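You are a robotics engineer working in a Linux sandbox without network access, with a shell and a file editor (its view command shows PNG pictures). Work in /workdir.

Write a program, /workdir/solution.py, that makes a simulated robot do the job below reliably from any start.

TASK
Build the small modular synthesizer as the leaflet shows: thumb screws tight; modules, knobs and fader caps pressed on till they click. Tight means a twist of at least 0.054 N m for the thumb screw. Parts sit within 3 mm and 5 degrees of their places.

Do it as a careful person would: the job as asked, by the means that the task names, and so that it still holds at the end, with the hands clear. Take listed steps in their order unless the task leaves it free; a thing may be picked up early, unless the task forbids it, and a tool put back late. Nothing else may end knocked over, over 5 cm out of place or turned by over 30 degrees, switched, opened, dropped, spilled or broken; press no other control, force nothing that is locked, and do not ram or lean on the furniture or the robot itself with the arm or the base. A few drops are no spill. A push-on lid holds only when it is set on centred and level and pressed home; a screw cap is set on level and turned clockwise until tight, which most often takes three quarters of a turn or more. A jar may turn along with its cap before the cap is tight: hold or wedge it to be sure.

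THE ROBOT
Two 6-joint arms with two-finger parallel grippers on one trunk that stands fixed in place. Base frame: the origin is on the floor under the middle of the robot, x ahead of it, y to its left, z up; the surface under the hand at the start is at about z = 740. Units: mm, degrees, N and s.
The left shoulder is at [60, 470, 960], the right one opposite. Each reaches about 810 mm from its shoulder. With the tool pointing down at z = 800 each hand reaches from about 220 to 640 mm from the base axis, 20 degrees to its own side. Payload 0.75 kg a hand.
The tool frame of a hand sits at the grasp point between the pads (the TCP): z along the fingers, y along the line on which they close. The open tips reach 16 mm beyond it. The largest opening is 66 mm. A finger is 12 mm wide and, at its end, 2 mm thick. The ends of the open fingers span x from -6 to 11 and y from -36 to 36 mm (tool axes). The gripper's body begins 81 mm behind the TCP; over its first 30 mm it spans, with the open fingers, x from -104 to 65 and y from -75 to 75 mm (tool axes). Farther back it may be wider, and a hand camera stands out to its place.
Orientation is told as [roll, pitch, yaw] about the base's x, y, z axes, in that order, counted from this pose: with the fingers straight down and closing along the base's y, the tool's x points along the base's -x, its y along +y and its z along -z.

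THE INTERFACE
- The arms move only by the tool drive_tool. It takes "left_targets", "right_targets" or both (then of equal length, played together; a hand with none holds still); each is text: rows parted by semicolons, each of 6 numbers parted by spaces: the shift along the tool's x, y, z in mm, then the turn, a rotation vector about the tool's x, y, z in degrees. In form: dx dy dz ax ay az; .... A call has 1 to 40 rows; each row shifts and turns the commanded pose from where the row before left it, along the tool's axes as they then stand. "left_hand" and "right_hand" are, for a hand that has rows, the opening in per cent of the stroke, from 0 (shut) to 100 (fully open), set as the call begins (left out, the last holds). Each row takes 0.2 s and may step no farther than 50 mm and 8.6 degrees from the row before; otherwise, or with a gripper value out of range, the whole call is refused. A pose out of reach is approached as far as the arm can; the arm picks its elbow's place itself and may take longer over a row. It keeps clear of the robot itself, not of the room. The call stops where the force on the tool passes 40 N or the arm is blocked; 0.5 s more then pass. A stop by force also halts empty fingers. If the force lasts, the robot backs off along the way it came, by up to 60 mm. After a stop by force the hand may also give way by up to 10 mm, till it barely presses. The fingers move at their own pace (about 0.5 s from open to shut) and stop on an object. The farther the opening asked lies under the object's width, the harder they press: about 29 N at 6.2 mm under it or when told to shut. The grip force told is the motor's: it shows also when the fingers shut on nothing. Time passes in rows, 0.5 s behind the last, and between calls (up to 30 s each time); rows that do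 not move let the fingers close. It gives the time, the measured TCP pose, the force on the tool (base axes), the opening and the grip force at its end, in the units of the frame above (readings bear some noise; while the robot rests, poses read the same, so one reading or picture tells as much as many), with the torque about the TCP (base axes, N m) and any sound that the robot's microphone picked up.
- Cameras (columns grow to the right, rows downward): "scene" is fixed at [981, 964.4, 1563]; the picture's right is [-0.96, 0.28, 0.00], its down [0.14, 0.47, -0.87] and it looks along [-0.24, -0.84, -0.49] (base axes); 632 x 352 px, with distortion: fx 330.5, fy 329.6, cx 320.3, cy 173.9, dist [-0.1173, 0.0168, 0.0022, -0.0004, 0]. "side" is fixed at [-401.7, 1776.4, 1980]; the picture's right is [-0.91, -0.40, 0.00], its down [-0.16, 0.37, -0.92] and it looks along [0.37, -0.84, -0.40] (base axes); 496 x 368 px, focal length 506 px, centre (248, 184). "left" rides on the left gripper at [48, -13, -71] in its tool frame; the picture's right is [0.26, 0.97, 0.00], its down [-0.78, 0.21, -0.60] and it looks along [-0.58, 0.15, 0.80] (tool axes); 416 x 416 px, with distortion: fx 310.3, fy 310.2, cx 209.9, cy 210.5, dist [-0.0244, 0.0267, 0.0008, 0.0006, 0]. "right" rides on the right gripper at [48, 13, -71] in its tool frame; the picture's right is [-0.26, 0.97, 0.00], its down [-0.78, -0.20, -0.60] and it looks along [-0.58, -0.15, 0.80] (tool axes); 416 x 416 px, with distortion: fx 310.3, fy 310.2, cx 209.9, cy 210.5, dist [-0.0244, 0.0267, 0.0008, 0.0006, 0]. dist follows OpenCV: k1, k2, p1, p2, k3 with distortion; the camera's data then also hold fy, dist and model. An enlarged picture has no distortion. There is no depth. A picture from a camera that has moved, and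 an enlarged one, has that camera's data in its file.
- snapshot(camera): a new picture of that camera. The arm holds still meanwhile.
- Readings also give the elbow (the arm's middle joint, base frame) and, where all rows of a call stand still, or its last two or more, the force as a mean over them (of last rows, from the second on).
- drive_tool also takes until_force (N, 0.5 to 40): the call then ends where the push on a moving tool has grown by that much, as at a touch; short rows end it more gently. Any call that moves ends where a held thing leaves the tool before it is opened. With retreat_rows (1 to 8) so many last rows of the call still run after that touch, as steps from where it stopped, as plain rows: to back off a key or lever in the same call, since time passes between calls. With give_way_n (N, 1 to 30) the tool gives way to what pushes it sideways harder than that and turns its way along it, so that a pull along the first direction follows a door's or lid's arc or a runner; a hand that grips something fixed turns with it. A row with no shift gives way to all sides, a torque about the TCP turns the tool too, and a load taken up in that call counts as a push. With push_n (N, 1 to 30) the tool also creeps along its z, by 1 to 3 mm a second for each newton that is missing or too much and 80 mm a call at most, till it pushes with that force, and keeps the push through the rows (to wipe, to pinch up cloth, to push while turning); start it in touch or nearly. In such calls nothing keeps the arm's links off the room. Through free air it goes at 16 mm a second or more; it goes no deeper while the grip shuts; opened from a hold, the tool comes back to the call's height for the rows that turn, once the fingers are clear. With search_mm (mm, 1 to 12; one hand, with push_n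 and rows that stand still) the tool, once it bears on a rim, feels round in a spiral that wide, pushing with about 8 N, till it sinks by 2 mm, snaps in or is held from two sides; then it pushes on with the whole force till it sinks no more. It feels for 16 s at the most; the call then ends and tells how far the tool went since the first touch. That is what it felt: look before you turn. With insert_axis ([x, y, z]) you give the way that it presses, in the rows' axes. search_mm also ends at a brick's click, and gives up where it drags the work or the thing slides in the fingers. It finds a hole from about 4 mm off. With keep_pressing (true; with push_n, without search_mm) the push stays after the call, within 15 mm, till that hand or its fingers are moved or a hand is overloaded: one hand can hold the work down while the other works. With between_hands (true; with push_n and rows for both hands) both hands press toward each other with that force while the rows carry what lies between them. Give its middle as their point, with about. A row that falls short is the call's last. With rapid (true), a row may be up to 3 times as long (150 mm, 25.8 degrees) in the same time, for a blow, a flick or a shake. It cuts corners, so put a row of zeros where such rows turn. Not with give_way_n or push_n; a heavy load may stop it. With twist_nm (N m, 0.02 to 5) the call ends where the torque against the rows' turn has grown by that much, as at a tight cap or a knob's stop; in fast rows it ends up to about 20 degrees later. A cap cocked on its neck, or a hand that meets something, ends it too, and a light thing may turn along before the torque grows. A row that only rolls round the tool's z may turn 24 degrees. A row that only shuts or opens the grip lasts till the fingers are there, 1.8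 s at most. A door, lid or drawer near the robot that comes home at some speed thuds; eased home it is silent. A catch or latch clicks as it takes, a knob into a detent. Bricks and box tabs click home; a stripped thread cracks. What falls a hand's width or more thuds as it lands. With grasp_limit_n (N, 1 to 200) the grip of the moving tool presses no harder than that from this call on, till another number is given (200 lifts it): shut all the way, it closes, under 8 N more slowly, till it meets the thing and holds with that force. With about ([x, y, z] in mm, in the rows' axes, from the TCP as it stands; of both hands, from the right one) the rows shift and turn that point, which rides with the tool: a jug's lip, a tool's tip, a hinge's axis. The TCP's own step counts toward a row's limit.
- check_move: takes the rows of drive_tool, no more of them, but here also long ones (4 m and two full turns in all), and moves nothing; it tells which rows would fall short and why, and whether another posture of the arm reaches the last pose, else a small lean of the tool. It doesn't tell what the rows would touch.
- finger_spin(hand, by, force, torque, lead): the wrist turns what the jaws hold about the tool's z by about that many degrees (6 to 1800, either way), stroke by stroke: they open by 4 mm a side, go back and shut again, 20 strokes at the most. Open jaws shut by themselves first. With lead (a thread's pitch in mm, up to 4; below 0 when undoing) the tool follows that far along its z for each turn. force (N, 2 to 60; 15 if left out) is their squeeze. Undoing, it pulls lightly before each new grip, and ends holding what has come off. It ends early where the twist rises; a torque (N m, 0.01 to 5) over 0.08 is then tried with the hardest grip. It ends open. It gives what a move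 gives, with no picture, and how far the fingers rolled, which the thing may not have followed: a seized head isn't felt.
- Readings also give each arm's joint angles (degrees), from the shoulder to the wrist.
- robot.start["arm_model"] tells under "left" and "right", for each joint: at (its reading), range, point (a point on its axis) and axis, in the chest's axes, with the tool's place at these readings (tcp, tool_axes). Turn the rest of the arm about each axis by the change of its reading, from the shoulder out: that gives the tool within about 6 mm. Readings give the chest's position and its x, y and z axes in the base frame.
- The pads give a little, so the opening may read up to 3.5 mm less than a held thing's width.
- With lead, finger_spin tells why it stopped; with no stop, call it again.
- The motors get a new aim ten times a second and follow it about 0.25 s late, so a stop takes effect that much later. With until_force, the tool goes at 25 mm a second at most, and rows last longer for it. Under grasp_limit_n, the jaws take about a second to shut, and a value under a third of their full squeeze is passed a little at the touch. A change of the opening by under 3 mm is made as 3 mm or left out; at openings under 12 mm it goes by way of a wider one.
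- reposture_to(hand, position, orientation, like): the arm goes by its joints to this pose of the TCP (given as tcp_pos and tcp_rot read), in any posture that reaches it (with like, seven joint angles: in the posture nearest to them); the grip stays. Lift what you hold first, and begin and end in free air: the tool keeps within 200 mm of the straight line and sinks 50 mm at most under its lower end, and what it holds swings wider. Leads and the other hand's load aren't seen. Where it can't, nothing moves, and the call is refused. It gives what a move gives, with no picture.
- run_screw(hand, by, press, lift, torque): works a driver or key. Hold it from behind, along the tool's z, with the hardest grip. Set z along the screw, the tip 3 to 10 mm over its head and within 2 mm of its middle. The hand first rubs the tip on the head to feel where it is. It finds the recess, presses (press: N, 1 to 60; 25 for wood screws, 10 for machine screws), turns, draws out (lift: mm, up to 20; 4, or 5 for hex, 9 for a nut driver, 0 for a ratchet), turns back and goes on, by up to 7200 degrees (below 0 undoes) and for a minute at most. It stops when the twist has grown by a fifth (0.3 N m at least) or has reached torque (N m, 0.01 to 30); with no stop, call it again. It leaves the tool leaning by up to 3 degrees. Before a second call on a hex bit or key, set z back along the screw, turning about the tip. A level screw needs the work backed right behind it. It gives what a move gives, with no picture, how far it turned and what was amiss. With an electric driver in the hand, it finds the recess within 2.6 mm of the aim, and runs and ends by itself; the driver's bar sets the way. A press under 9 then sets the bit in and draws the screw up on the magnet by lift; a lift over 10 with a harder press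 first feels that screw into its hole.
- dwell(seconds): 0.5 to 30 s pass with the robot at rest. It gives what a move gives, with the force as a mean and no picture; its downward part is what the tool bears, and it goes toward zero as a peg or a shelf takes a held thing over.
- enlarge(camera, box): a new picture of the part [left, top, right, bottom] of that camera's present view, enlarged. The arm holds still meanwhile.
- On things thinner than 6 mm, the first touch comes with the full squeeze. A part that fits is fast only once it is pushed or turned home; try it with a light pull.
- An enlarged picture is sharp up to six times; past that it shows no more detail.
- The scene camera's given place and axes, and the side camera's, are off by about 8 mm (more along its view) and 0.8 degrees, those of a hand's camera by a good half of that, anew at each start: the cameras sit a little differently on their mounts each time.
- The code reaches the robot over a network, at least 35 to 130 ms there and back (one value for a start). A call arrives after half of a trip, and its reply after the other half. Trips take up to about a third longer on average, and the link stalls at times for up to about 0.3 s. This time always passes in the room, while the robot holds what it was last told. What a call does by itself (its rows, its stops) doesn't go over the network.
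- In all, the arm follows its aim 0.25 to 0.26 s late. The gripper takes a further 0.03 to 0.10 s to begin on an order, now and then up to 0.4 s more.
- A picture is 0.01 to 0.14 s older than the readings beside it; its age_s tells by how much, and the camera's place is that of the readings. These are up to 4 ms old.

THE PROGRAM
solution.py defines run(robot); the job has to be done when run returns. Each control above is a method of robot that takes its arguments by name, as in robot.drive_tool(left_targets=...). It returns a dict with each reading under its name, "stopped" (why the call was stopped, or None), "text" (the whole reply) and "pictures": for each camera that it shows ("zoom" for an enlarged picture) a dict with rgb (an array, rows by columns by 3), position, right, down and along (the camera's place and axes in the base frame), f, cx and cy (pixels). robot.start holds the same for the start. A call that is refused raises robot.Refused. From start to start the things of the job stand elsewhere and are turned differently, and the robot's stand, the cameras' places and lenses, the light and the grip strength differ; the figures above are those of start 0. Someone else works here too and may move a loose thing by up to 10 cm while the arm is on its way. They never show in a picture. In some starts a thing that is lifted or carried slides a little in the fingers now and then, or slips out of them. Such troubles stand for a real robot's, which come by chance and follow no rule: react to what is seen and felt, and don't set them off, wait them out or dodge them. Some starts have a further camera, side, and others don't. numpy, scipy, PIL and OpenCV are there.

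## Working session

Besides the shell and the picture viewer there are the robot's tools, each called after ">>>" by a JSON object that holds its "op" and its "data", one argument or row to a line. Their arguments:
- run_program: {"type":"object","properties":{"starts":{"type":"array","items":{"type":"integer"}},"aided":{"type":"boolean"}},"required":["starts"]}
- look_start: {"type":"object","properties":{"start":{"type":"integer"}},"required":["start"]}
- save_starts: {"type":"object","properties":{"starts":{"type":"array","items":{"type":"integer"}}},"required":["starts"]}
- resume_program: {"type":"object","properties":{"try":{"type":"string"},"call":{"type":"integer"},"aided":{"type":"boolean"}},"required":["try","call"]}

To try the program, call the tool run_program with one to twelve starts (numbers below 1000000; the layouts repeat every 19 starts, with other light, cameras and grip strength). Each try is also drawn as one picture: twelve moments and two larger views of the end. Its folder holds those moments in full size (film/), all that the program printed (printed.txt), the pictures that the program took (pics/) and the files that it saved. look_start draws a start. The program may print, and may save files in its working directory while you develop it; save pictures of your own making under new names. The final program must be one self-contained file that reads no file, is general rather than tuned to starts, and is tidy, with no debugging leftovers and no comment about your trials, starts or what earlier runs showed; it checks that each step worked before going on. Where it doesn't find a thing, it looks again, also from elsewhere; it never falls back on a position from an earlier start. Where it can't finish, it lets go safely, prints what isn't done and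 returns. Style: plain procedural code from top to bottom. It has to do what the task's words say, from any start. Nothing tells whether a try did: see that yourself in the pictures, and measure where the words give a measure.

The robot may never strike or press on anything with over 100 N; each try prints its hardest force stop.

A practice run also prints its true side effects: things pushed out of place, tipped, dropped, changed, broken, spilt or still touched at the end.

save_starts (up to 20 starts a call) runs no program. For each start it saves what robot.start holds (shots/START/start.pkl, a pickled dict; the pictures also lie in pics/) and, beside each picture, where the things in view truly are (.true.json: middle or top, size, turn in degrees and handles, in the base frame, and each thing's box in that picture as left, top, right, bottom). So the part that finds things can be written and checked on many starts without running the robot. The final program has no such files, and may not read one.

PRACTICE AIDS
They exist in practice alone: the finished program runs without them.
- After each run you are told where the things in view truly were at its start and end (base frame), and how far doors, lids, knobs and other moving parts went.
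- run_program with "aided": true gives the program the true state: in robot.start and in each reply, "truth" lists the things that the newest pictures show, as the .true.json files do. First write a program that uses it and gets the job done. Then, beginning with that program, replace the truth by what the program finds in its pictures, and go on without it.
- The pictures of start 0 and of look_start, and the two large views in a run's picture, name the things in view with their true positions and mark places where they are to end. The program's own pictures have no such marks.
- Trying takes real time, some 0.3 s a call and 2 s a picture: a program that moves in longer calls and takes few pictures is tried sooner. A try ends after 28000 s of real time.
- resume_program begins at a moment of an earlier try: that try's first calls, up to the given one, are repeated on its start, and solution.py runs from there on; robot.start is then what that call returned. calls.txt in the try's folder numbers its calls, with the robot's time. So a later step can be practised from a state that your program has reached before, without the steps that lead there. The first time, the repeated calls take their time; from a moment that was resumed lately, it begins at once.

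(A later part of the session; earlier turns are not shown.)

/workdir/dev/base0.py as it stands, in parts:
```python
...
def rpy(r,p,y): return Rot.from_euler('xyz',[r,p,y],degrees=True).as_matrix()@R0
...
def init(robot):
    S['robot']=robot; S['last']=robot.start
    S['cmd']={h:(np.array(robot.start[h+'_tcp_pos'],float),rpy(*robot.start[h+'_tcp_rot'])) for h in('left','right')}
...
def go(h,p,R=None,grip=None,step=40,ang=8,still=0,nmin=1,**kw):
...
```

>>> {"op": "run_program", "data": {
  "starts": [0],
  "aided": true
}}

```text
start 0: the program ran to its end; ended at 8 s after 16 calls; force stops 0; side effects: none; picture: runs/003_start0/film.png
truly, at the start (base frame, mm): small synthesizer case middle [456.0, 41.0, 762.0], turned -92.0 degrees; walnut cheek middle [438.0, -255.0, 772.0], turned 0.0 degrees; walnut cheek middle [498.0, -255.0, 772.0], turned 0.0 degrees; oscillator module middle [329.0, 330.0, 773.0], turned 0.0 degrees; filter module middle [462.0, 330.0, 773.0], turned 0.0 degrees; envelope module middle [526.0, 330.0, 773.0], turned 0.0 degrees; mixer module middle [260.0, 330.0, 773.0], turned 0.0 degrees; output module middle [398.0, 330.0, 773.0], turned 0.0 degrees; thumb screw middle [408.0, -211.0, 755.0], turned 62.0 degrees; thumb screw middle [352.0, -325.0, 755.0], turned 138.0 degrees; thumb screw middle [375.0, -255.0, 763.0], turned -90.0 degrees; thumb screw middle [375.0, -291.0, 763.0], turned -90.0 degrees; thumb screw middle [406.0, -294.0, 755.0], turned 37.0 degrees; blue topped knob middle [339.0, -368.0, 748.0], turned 80.0 degrees; yellow topped knob middle [320.0, -330.0, 757.0], turned -90.0 degrees; knob board middle [380.0, -255.0, 750.0], turned -90.0 degrees
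truly, at the end (base frame, mm): small synthesizer case middle [456.0, 41.0, 762.0], turned -92.0 degrees; walnut cheek middle [438.0, -255.0, 772.0], turned 0.0 degrees; walnut cheek middle [498.0, -255.0, 772.0], turned 0.0 degrees; oscillator module middle [329.0, 330.0, 773.0], turned 0.0 degrees; filter module middle [462.0, 330.0, 773.0], turned 0.0 degrees; envelope module middle [526.0, 330.0, 773.0], turned 0.0 degrees; mixer module middle [260.0, 330.0, 773.0], turned 0.0 degrees; output module middle [398.0, 330.0, 773.0], turned 0.0 degrees; thumb screw middle [408.0, -211.0, 755.0], turned 62.0 degrees; thumb screw middle [352.0, -325.0, 755.0], turned 138.0 degrees; thumb screw middle [375.0, -255.0, 763.0], turned -90.0 degrees; thumb screw middle [375.0, -291.0, 763.0], turned -90.0 degrees; thumb screw middle [406.0, -294.0, 755.0], turned 37.0 degrees; red topped knob middle [265.0, -230.0, 757.0], turned -90.0 degrees; red topped knob middle [320.0, -280.0, 757.0], turned -90.0 degrees; blue topped knob middle [339.0, -368.0, 748.0], turned 80.0 degrees
8  -4.2] F [9.4, -4.1, -0.2] M [0.14, 0.2, -0.02] w 66.0 0.0 stop None []
t=7.9 right cmd [ 380. -255.  950.] err [0.  0.6 1.2] rot [-0.4 -0.5  0.3] F [-8.6, -4.6, -1.9] M [0.01, -0.22, 0.0] w 66.0 0.0 stop None []
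{'name': 'small synthesizer case', 'centre': [456.0, 41.0, 762.0], 'size': [298.0, 140.0, 44.0], 'yaw': -92.0, 'tilt': 0, 'foot_top_z': [740.0, 784.0]}
{'name': 'walnut cheek', 'centre': [438.0, -255.0, 772.0], 'size': [16.0, 140.0, 46.0], 'yaw': 0.0, 'tilt': 0, 'foot_top_z': [749.0, 795.0]}
{'name': 'walnut cheek', 'centre': [498.0, -255.0, 772.0], 'size': [16.0, 140.0, 46.0], 'yaw': 0.0, 'tilt': 0, 'foot_top_z': [749.0, 795.0]}
{'name': 'oscillator module', 'centre': [329.0, 330.0, 773.0], 'size': [60.0, 128.0, 42.0], 'yaw': 0.0, 'tilt': 0, 'foot_top_z': [752.0, 794.0]}
{'name': 'filter module', 'centre': [462.0, 330.0, 773.0], 'size': [46.0, 128.0, 42.0], 'yaw': 0.0, 'tilt': 0, 'foot_top_z': [752.0, 794.0]}
{'name': 'envelope module', 'centre': [526.0, 330.0, 773.0], 'size': [50.0, 128.0, 42.0], 'yaw': 0.0, 'tilt': 0, 'foot_top_z': [752.0, 794.0]}
{'name': 'mixer module', 'centre': [260.0, 330.0, 773.0], 'size': [46.0, 128.0, 42.0], 'yaw': 0.0, 'tilt': 0, 'foot_top_z': [752.0, 794.0]}
{'name': 'output module', 'centre': [398.0, 330.0, 773.0], 'size': [50.0, 128.0, 42.0], 'yaw': 0.0, 'tilt': 0, 'foot_top_z': [752.0, 794.0]}
{'name': 'thumb screw', 'centre': [408.0, -211.0, 755.0], 'size': [14.0, 14.0, 24.0], 'yaw': 62.0, 'tilt': 90, 'foot_top_z': [746.0, 765.0]}
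{'name': 'thumb screw', 'centre': [352.0, -325.0, 755.0], 'size': [14.0, 14.0, 24.0], 'yaw': 138.0, 'tilt': 90, 'foot_top_z': [746.0, 765.0]}
{'name': 'thumb screw', 'centre': [375.0, -255.0, 763.0], 'size': [14.0, 14.0, 24.0], 'yaw': -90.0, 'tilt': 0, 'foot_top_z': [751.0, 775.0]}
{'name': 'thumb screw', 'centre': [375.0, -291.0, 763.0], 'size': [14.0, 14.0, 24.0], 'yaw': -90.0, 'tilt': 0, 'foot_top_z': [751.0, 775.0]}
{'name': 'thumb screw', 'centre': [406.0, -294.0, 755.0], 'size': [14.0, 14.0, 24.0], 'yaw': 37.0, 'tilt': 90, 'foot_top_z': [746.0, 765.0]}
{'name': 'red topped knob', 'centre': [265.0, -230.0, 757.0], 'size': [18.0, 18.0, 16.0], 'yaw': -90.0, 'tilt': 0, 'foot_top_z': [749.0, 765.0]}
{'name': 'red topped knob', 'centre': [320.0, -280.0, 757.0], 'size': [18.0, 18.0, 16.0], 'yaw': -90.0, 'tilt': 0, 'foot_top_z': [749.0, 765.0]}
{'name': 'blue topped knob', 'centre': [339.0, -368.0, 748.0], 'size': [18.0, 18.0, 16.0], 'yaw': 80.0, 'tilt': 0, 'foot_top_z': [740.0, 756.0]}
```

```bash
cd /workdir; ls -R runs/003_start0; grep -v "^{'name" runs/003_start0/printed.txt | cut -c1-900; cat runs/003_start0/calls.txt | cut -c1-200
```

```text
runs/003_start0:
calls.txt
film
film.png
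pics
printed.txt
solution.py

runs/003_start0/film:
00_0s.png
01_0s.png
02_0s.png
03_6s.png
04_6s.png
05_6s.png
06_6s.png
07_6s.png
08_6s.png
09_8s.png
10_8s.png
11_8s.png

runs/003_start0/pics:
000_left.json
000_left.png
000_right.json
000_right.png
000_scene.json
000_scene.png
000_side.json
000_side.png
002_left.json
002_left.png
003_zoom.json
003_zoom.png
004_zoom.json
004_zoom.png
005_zoom.json
005_zoom.png
006_zoom.json
006_zoom.png
007_zoom.json
007_zoom.png
009_left.json
009_left.png
010_zoom.json
010_zoom.png
013_left.json
013_left.png
014_zoom.json
014_zoom.png
016_right.json
016_right.png
017_zoom.json
017_zoom.png
/workdir/runs/003_start0 ['.link', 'solution.py', 'printed.txt', 'pics'] ['Refused', '__class__', '__copy__', '__deepcopy__', '__delattr__', '__dict__', '__dir__', '__doc__', '__eq__', '__firstlineno__', '__format__', '__ge__', '__getattr__', '__getattribute__', '__getstate__', '__gt__', '__hash__', '__init__', '__init_subclass__', '__le__', '__lt__', '__module__', '__ne__', '__new__', '__reduce__', '__reduce_ex__', '__repr__', '__setattr__', '__sizeof__', '__static_attributes__', '__str__', '__subclasshook__', '__weakref__', '_answer', '_n', 'start']
t=1.6 left cmd [ 450.   40. 1000.] err [0.  4.8 2.3] rot [-0.   0.5  0.3] F [-4.5, 7.5, -0.1] M [0.12, 0.16, 0.05] w 66.0 0.0 stop None []
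time: 1.6
left_tcp_pos: [450.0, 44.8, 1002.3]
left_tcp_rot: [-0.1, -29.5, -9.7]
left_ft_force: [-4.5, 7.5, -0.1]
left_moment: [0.12, 0.16, 0.05]
left_gripper_width: 66.0
left_grip_force: 0.0
left_joint angles: [54.3, 30.3, 0.0, 62.1, -21.9, 67.2, 49.5]
left_elbow: [178.0, 305.1, 1189.1]
right_tcp_pos: [367.3, -282.7, 1046.5]
right_tcp_rot: [-0.5, 0.8, 0.1]
right_ft_force: [-4.5, -2.4, -3.7]
right_moment: [0.16, -0.26, 0.01]
right_gripper_width: 66.0
right_grip_force: 0.1
right_joint angles: [31.4, 0.8, 0.0, 91.7, 0.0, 88.5, 31.2]
right_elbow: [114.0, -437.0, 1258.9]
left joints allow a turn about the tool's z of: [220.0, -120.0]
chest position: [0.1, -0.1, 959.9]
chest axes: [[1.0, 0.0, 0.0], [0.0, 1.0, 0.0], [0.0, 0.0, 1.0]]
['stopped', 'text', 'time', 'left_tcp_pos', 'left_tcp_rot', 'left_ft_force', 'left_moment', 'left_gripper_width', 'left_grip_force', 'left_joint angles', 'left_elbow', 'right_tcp_pos', 'right_tcp_rot', 'right_ft_force', 'right_moment', 'right_gripper_width', 'right_grip_force', 'right_joint angles', 'right_elbow', "left joints allow a turn about the tool's z of", 'chest position', 'chest axes', 'truth', 'pictures']
taken
['stopped', 'text', 'taken', 'truth', 'pictures']
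1.99 times; it has an f, cx and cy of its own
{'position': array([ 372.5,   44.7, 1040.7]), 'right': array([-0.0541,  0.9904, -0.1276]), 'down': array([0.4071, 0.1386, 0.9028]), 'along': array([ 0.9118, -0.003 , -0.4106]), 'f': 617.5, 'cx': 211.9, 'cy': 213.1, 'age_s': 0.04, 'rgb': (416, 416, 3)}
t=3.7 left cmd [430.  40. 950.] err [10.1  1.6 23. ] rot [ -2.1 -26.3  -4.6] F [-6.0, 6.0, -0.5] M [-0.06, -0.14, -0.01] w 66.0 0.0 stop None []
t=6.3 left cmd [380. 300. 950.] err [34.8  0.7 -9.1] rot [ -2.5 -25.8  -4.2] F [9.4, -4.1, -0.2] M [0.14, 0.2, -0.02] w 66.0 0.0 stop None []
t=7.9 right cmd [ 380. -255.  950.] err [0.  0.6 1.2] rot [-0.4 -0.5  0.3] F [-8.6, -4.6, -1.9] M [0.01, -0.22, 0.0] w 66.0 0.0 stop None []
1 1.6 s drive_tool
2 1.7 s snapshot
3 1.8 s enlarge
4 1.9 s enlarge
5 2.1 s enlarge
6 2.2 s enlarge
7 2.3 s enlarge
8 3.7 s drive_tool
9 3.8 s snapshot
10 4.0 s enlarge
11 6.3 s drive_tool
12 6.4 s snapshot
13 6.5 s enlarge
14 7.9 s drive_tool
15 8.1 s snapshot
16 8.2 s enlarge
```

```bash
cd /workdir; cat > m.py <<'E'
#!/usr/bin/env python3
"""montage: m.py out cols size files..."""
import sys
from PIL import Image, ImageDraw
out,cols,size=sys.argv[1],int(sys.argv[2]),int(sys.argv[3]); fs=sys.argv[4:]
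ims=[Image.open(f).convert('RGB') for f in fs]
h=max(int(size*i.size[1]/i.size[0]) for i in ims)
W=Image.new('RGB',(size*cols,h*((len(fs)+cols-1)//cols)))
for i,(f,im) in enumerate(zip(fs,ims)):
    im=im.resize((size,int(size*im.size[1]/im.size[0])),Image.LANCZOS); ImageDraw.Draw(im).text((2,2),'/'.join(f.split('/')[-3::2]),fill=(255,255,0))
    W.paste(im,((i%cols)*size,(i//cols)*h))
W.save(out)
E
chmod +x m.py; python3 -c "
from PIL import Image
d='runs/003_start0/pics/'
W=Image.new('RGB',(832,832))
for i in range(4): W.paste(Image.open(d+'00%d_zoom.png'%(3+i)),((i%2)*416,(i//2)*416))
W.rotate(180).resize((1248,1248),Image.LANCZOS).save('v/a.png')
"; ./m.py v/b.png 3 640 runs/003_start0/pics/{009_left,013_left,016_right}.png
```

```text
(no output)
```

View /workdir/v/a.png

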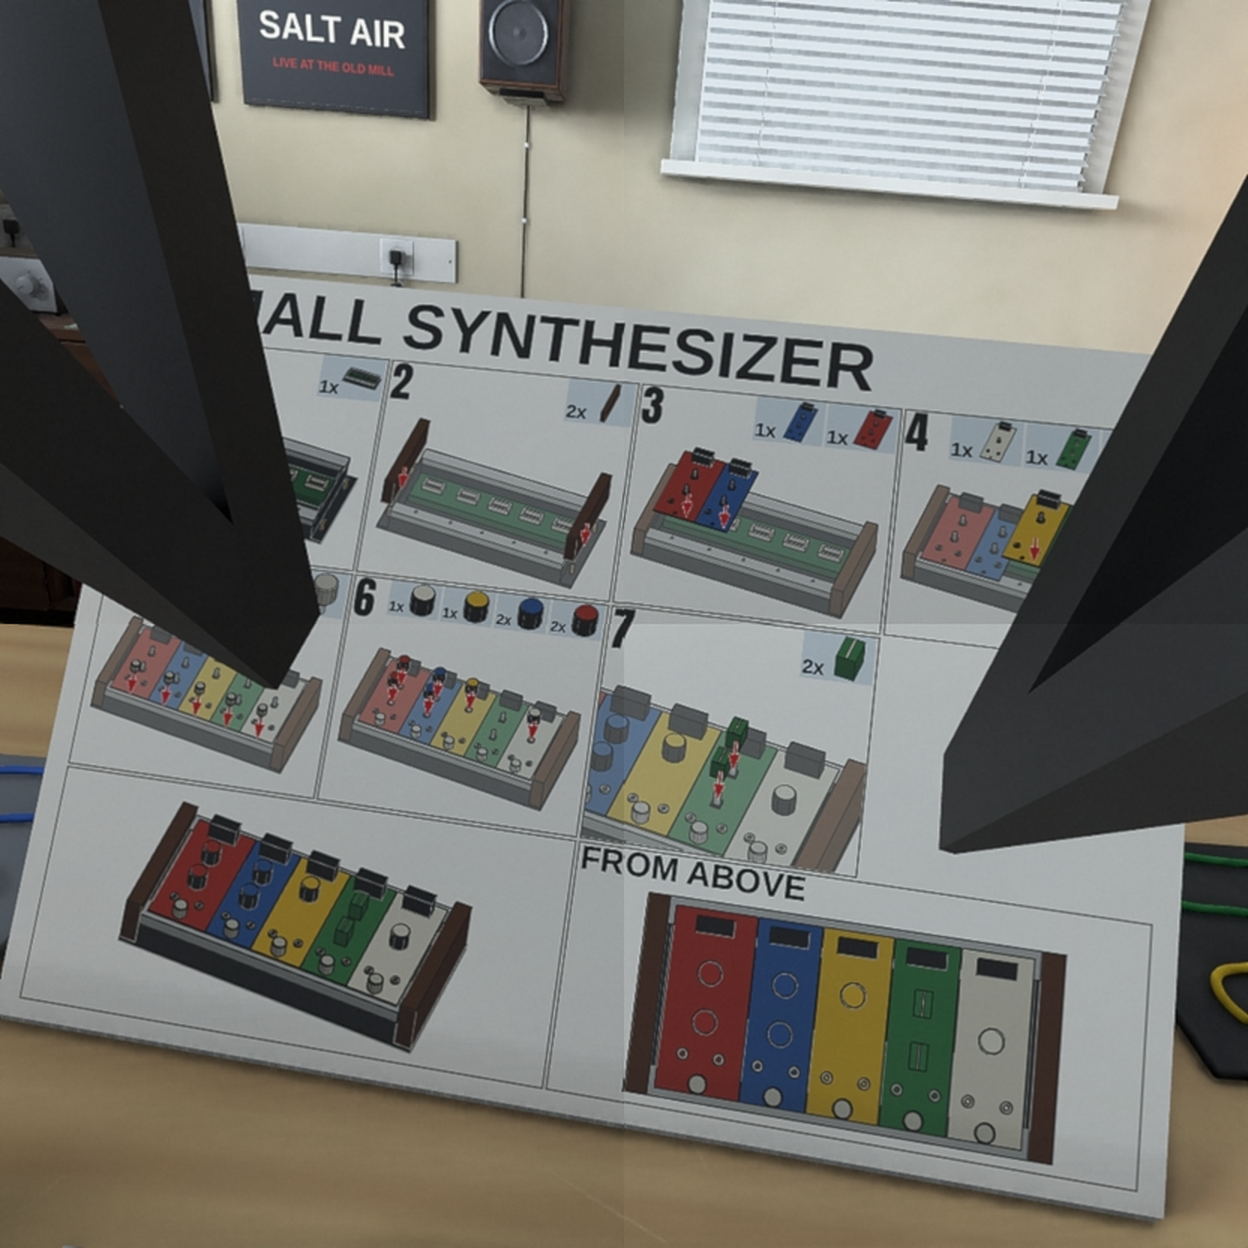

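View /workdir/v/b.png

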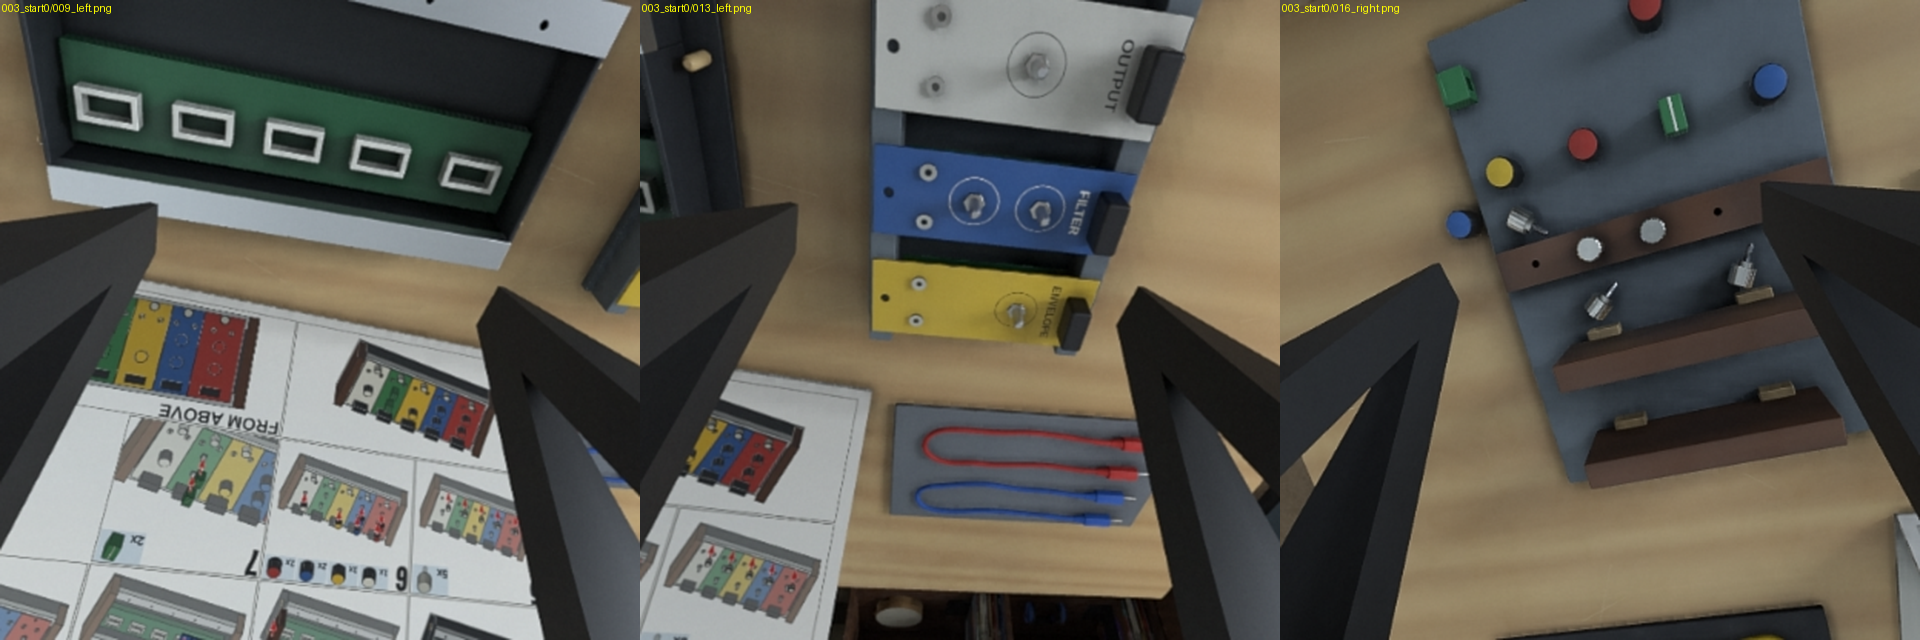

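```bash
cd /workdir
python3 - <<'E'
import json,glob,numpy as np
for s in range(19):
    T=json.load(open(f'shots/{s}/pics/000_scene.true.json'))['things']
    c=[t for t in T if 'case' in t['name']][0]
    x,y,_=c['centre']
    f=lambda t:'(%d,%d,%d y%d t%d)'%(*t['centre'],t['yaw'],t['tilt'])
    print(s,'case',f(c),'rL %d rR %d'%(np.hypot(x-60,y-470),np.hypot(x-60,y+470)),'cheeks',*[f(t) for t in T if 'cheek' in t['name']],'lying',sum(t['tilt']>45 for t in T if 'screw' in t['name']))
    print('     ',*[t['name'][:3]+f(t) for t in T if 'module' in t['name']])
E
cat dev/base0.py > solution.py; cat >> solution.py <<'E'
def run(robot):
    init(robot)
    t0=time.time()
    r=go('right',[380,-300,1090],rpy(0,25,15))
    r=robot.snapshot(camera='right')
    r=go('left',[330,120,1060],rpy(0,10,-35))
    r=robot.snapshot(camera='left')
    r=go('left',[400,300,1090],rpy(0,25,-15))
    r=robot.snapshot(camera='left')
    print(time.time()-t0,t0)
E
```

```text
0 case (456,41,762 y-92 t0) rL 583 rR 646 cheeks (438,-255,772 y0 t0) (498,-255,772 y0 t0) lying 3
      osc(329,330,773 y0 t0) fil(462,330,773 y0 t0) env(526,330,773 y0 t0) mix(260,330,773 y0 t0) out(398,330,773 y0 t0)
1 case (474,35,762 y-78 t0) rL 600 rR 653 cheeks (538,-255,772 y0 t0) (694,-315,763 y-9 t0) lying 2
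      osc(429,310,773 y0 t0) fil(562,310,773 y0 t0) env(626,310,773 y0 t0) mix(360,310,773 y0 t0) out(498,310,773 y0 t0)
2 case (520,35,762 y-74 t0) rL 633 rR 683 cheeks (538,-255,772 y0 t0) (680,-264,768 y104 t4) lying 3
      osc(429,328,773 y1 t0) fil(562,331,773 y1 t0) env(625,332,773 y1 t0) mix(360,326,773 y1 t0) out(498,329,773 y1 t0)
3 case (426,-7,762 y-100 t0) rL 601 rR 590 cheeks (488,-305,772 y0 t0) (631,-373,763 y-26 t0) lying 4
      osc(377,292,773 y7 t0) fil(509,308,773 y7 t0) env(629,380,761 y-11 t0) mix(309,283,773 y7 t0) out(446,300,773 y7 t0)
4 case (446,-76,762 y-93 t0) rL 668 rR 551 cheeks (438,-355,772 y0 t0) (568,-396,763 y-149 t0) lying 0
      osc(334,240,773 y8 t0) fil(466,258,773 y8 t0) env(530,267,773 y8 t0) mix(266,230,773 y8 t0) out(403,249,773 y8 t0)
5 case (451,83,762 y-80 t0) rL 550 rR 677 cheeks (488,-205,772 y0 t0) (630,-243,763 y-20 t0) lying 0
      osc(385,350,773 y1 t0) fil(518,353,773 y1 t0) env(642,443,759 y179 t8) mix(316,348,773 y1 t0) out(454,351,773 y1 t0)
6 case (443,78,762 y-84 t0) rL 548 rR 668 cheeks (438,-205,772 y0 t0) (575,-242,768 y131 t5) lying 2
      osc(329,360,773 y0 t0) fil(462,360,773 y0 t0) env(616,388,759 y16 t8) mix(260,360,773 y0 t0) out(398,360,773 y0 t0)
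7 case (433,38,762 y-81 t0) rL 570 rR 630 cheeks (438,-255,772 y0 t0) (598,-295,751 y0 t88) lying 2
      osc(337,329,773 y5 t0) fil(470,340,773 y5 t0) env(592,367,763 y155 t29) mix(269,324,773 y5 t0) out(406,335,773 y5 t0)
8 case (433,43,762 y-99 t0) rL 566 rR 634 cheeks (438,-255,772 y0 t0) (545,-314,769 y152 t9) lying 4
      osc(324,329,773 y-7 t0) fil(456,313,773 y-7 t0) env(599,339,759 y128 t8) mix(255,337,773 y-7 t0) out(392,321,773 y-7 t0)
9 case (492,144,762 y-87 t0) rL 541 rR 750 cheeks (488,-155,772 y0 t0) (621,-158,763 y15 t0) lying 3
      osc(376,406,773 y3 t0) fil(508,412,773 y3 t0) env(596,512,759 y-88 t8) mix(307,403,773 y3 t0) out(444,409,773 y3 t0)
10 case (420,124,762 y-91 t0) rL 499 rR 694 cheeks (488,-155,772 y0 t0) (624,-80,763 y0 t0) lying 2
      osc(378,468,773 y-6 t0) fil(510,453,773 y-6 t0) env(644,466,759 y111 t8) mix(309,475,773 y-6 t0) out(447,460,773 y-6 t0)
11 case (460,87,762 y-94 t0) rL 553 rR 685 cheeks (438,-205,772 y0 t0) (560,-196,748 y-1 t90) lying 3
      osc(329,360,773 y0 t0) fil(462,360,773 y0 t0) env(526,360,773 y0 t0) mix(260,360,773 y0 t0) out(398,360,773 y0 t0)
12 case (450,23,762 y-82 t0) rL 593 rR 628 cheeks (438,-255,772 y0 t0) (591,-272,763 y-152 t0) lying 0
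      osc(333,362,773 y-8 t0) fil(465,343,773 y-8 t0) env(528,334,773 y-8 t0) mix(265,372,773 y-8 t0) out(402,352,773 y-8 t0) mod(399,352,757 y-8 t0)
13 case (419,-81,762 y-90 t0) rL 657 rR 529 cheeks (488,-355,772 y0 t0) (635,-302,763 y-178 t0) lying 4
      osc(376,241,773 y9 t0) fil(507,262,773 y9 t0) env(630,339,759 y-142 t8) mix(308,230,773 y9 t0) out(444,252,773 y9 t0)
14 case (399,-8,762 y-116 t0) rL 586 rR 573 cheeks (438,-305,772 y0 t0) (556,-353,769 y-128 t6) lying 3
      osc(327,267,773 y6 t0) fil(459,281,773 y6 t0) env(597,352,759 y147 t8) mix(258,259,773 y6 t0) out(395,274,773 y6 t0)
15 case (542,-68,762 y-103 t0) rL 722 rR 627 cheeks (538,-355,772 y0 t0) (668,-433,763 y-149 t0) lying 3
      osc(430,187,773 y-2 t0) fil(563,183,773 y-2 t0) env(627,181,773 y-2 t0) mix(361,189,773 y-2 t0) out(499,185,773 y-2 t0)
16 case (498,-10,762 y-97 t0) rL 649 rR 635 cheeks (488,-305,772 y0 t0) (652,-310,763 y-162 t0) lying 3
      osc(384,270,773 y4 t0) fil(516,280,773 y4 t0) env(580,284,773 y4 t0) mix(315,265,773 y4 t0) out(452,275,773 y4 t0)
17 case (420,-11,762 y-97 t0) rL 600 rR 583 cheeks (438,-305,772 y0 t0) (571,-286,748 y-9 t90) lying 5
      osc(329,279,773 y15 t0) fil(457,314,773 y15 t0) env(519,330,773 y15 t0) mix(262,261,773 y15 t0) out(395,297,773 y15 t0)
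18 case (468,84,762 y-71 t0) rL 561 rR 688 cheeks (488,-205,772 y0 t0) (548,-272,772 y-179 t0) lying 1
      osc(389,339,773 y0 t0) fil(522,339,773 y0 t0) env(649,358,764 y90 t14) mix(320,340,773 y0 t0) out(458,339,773 y0 t0)
```

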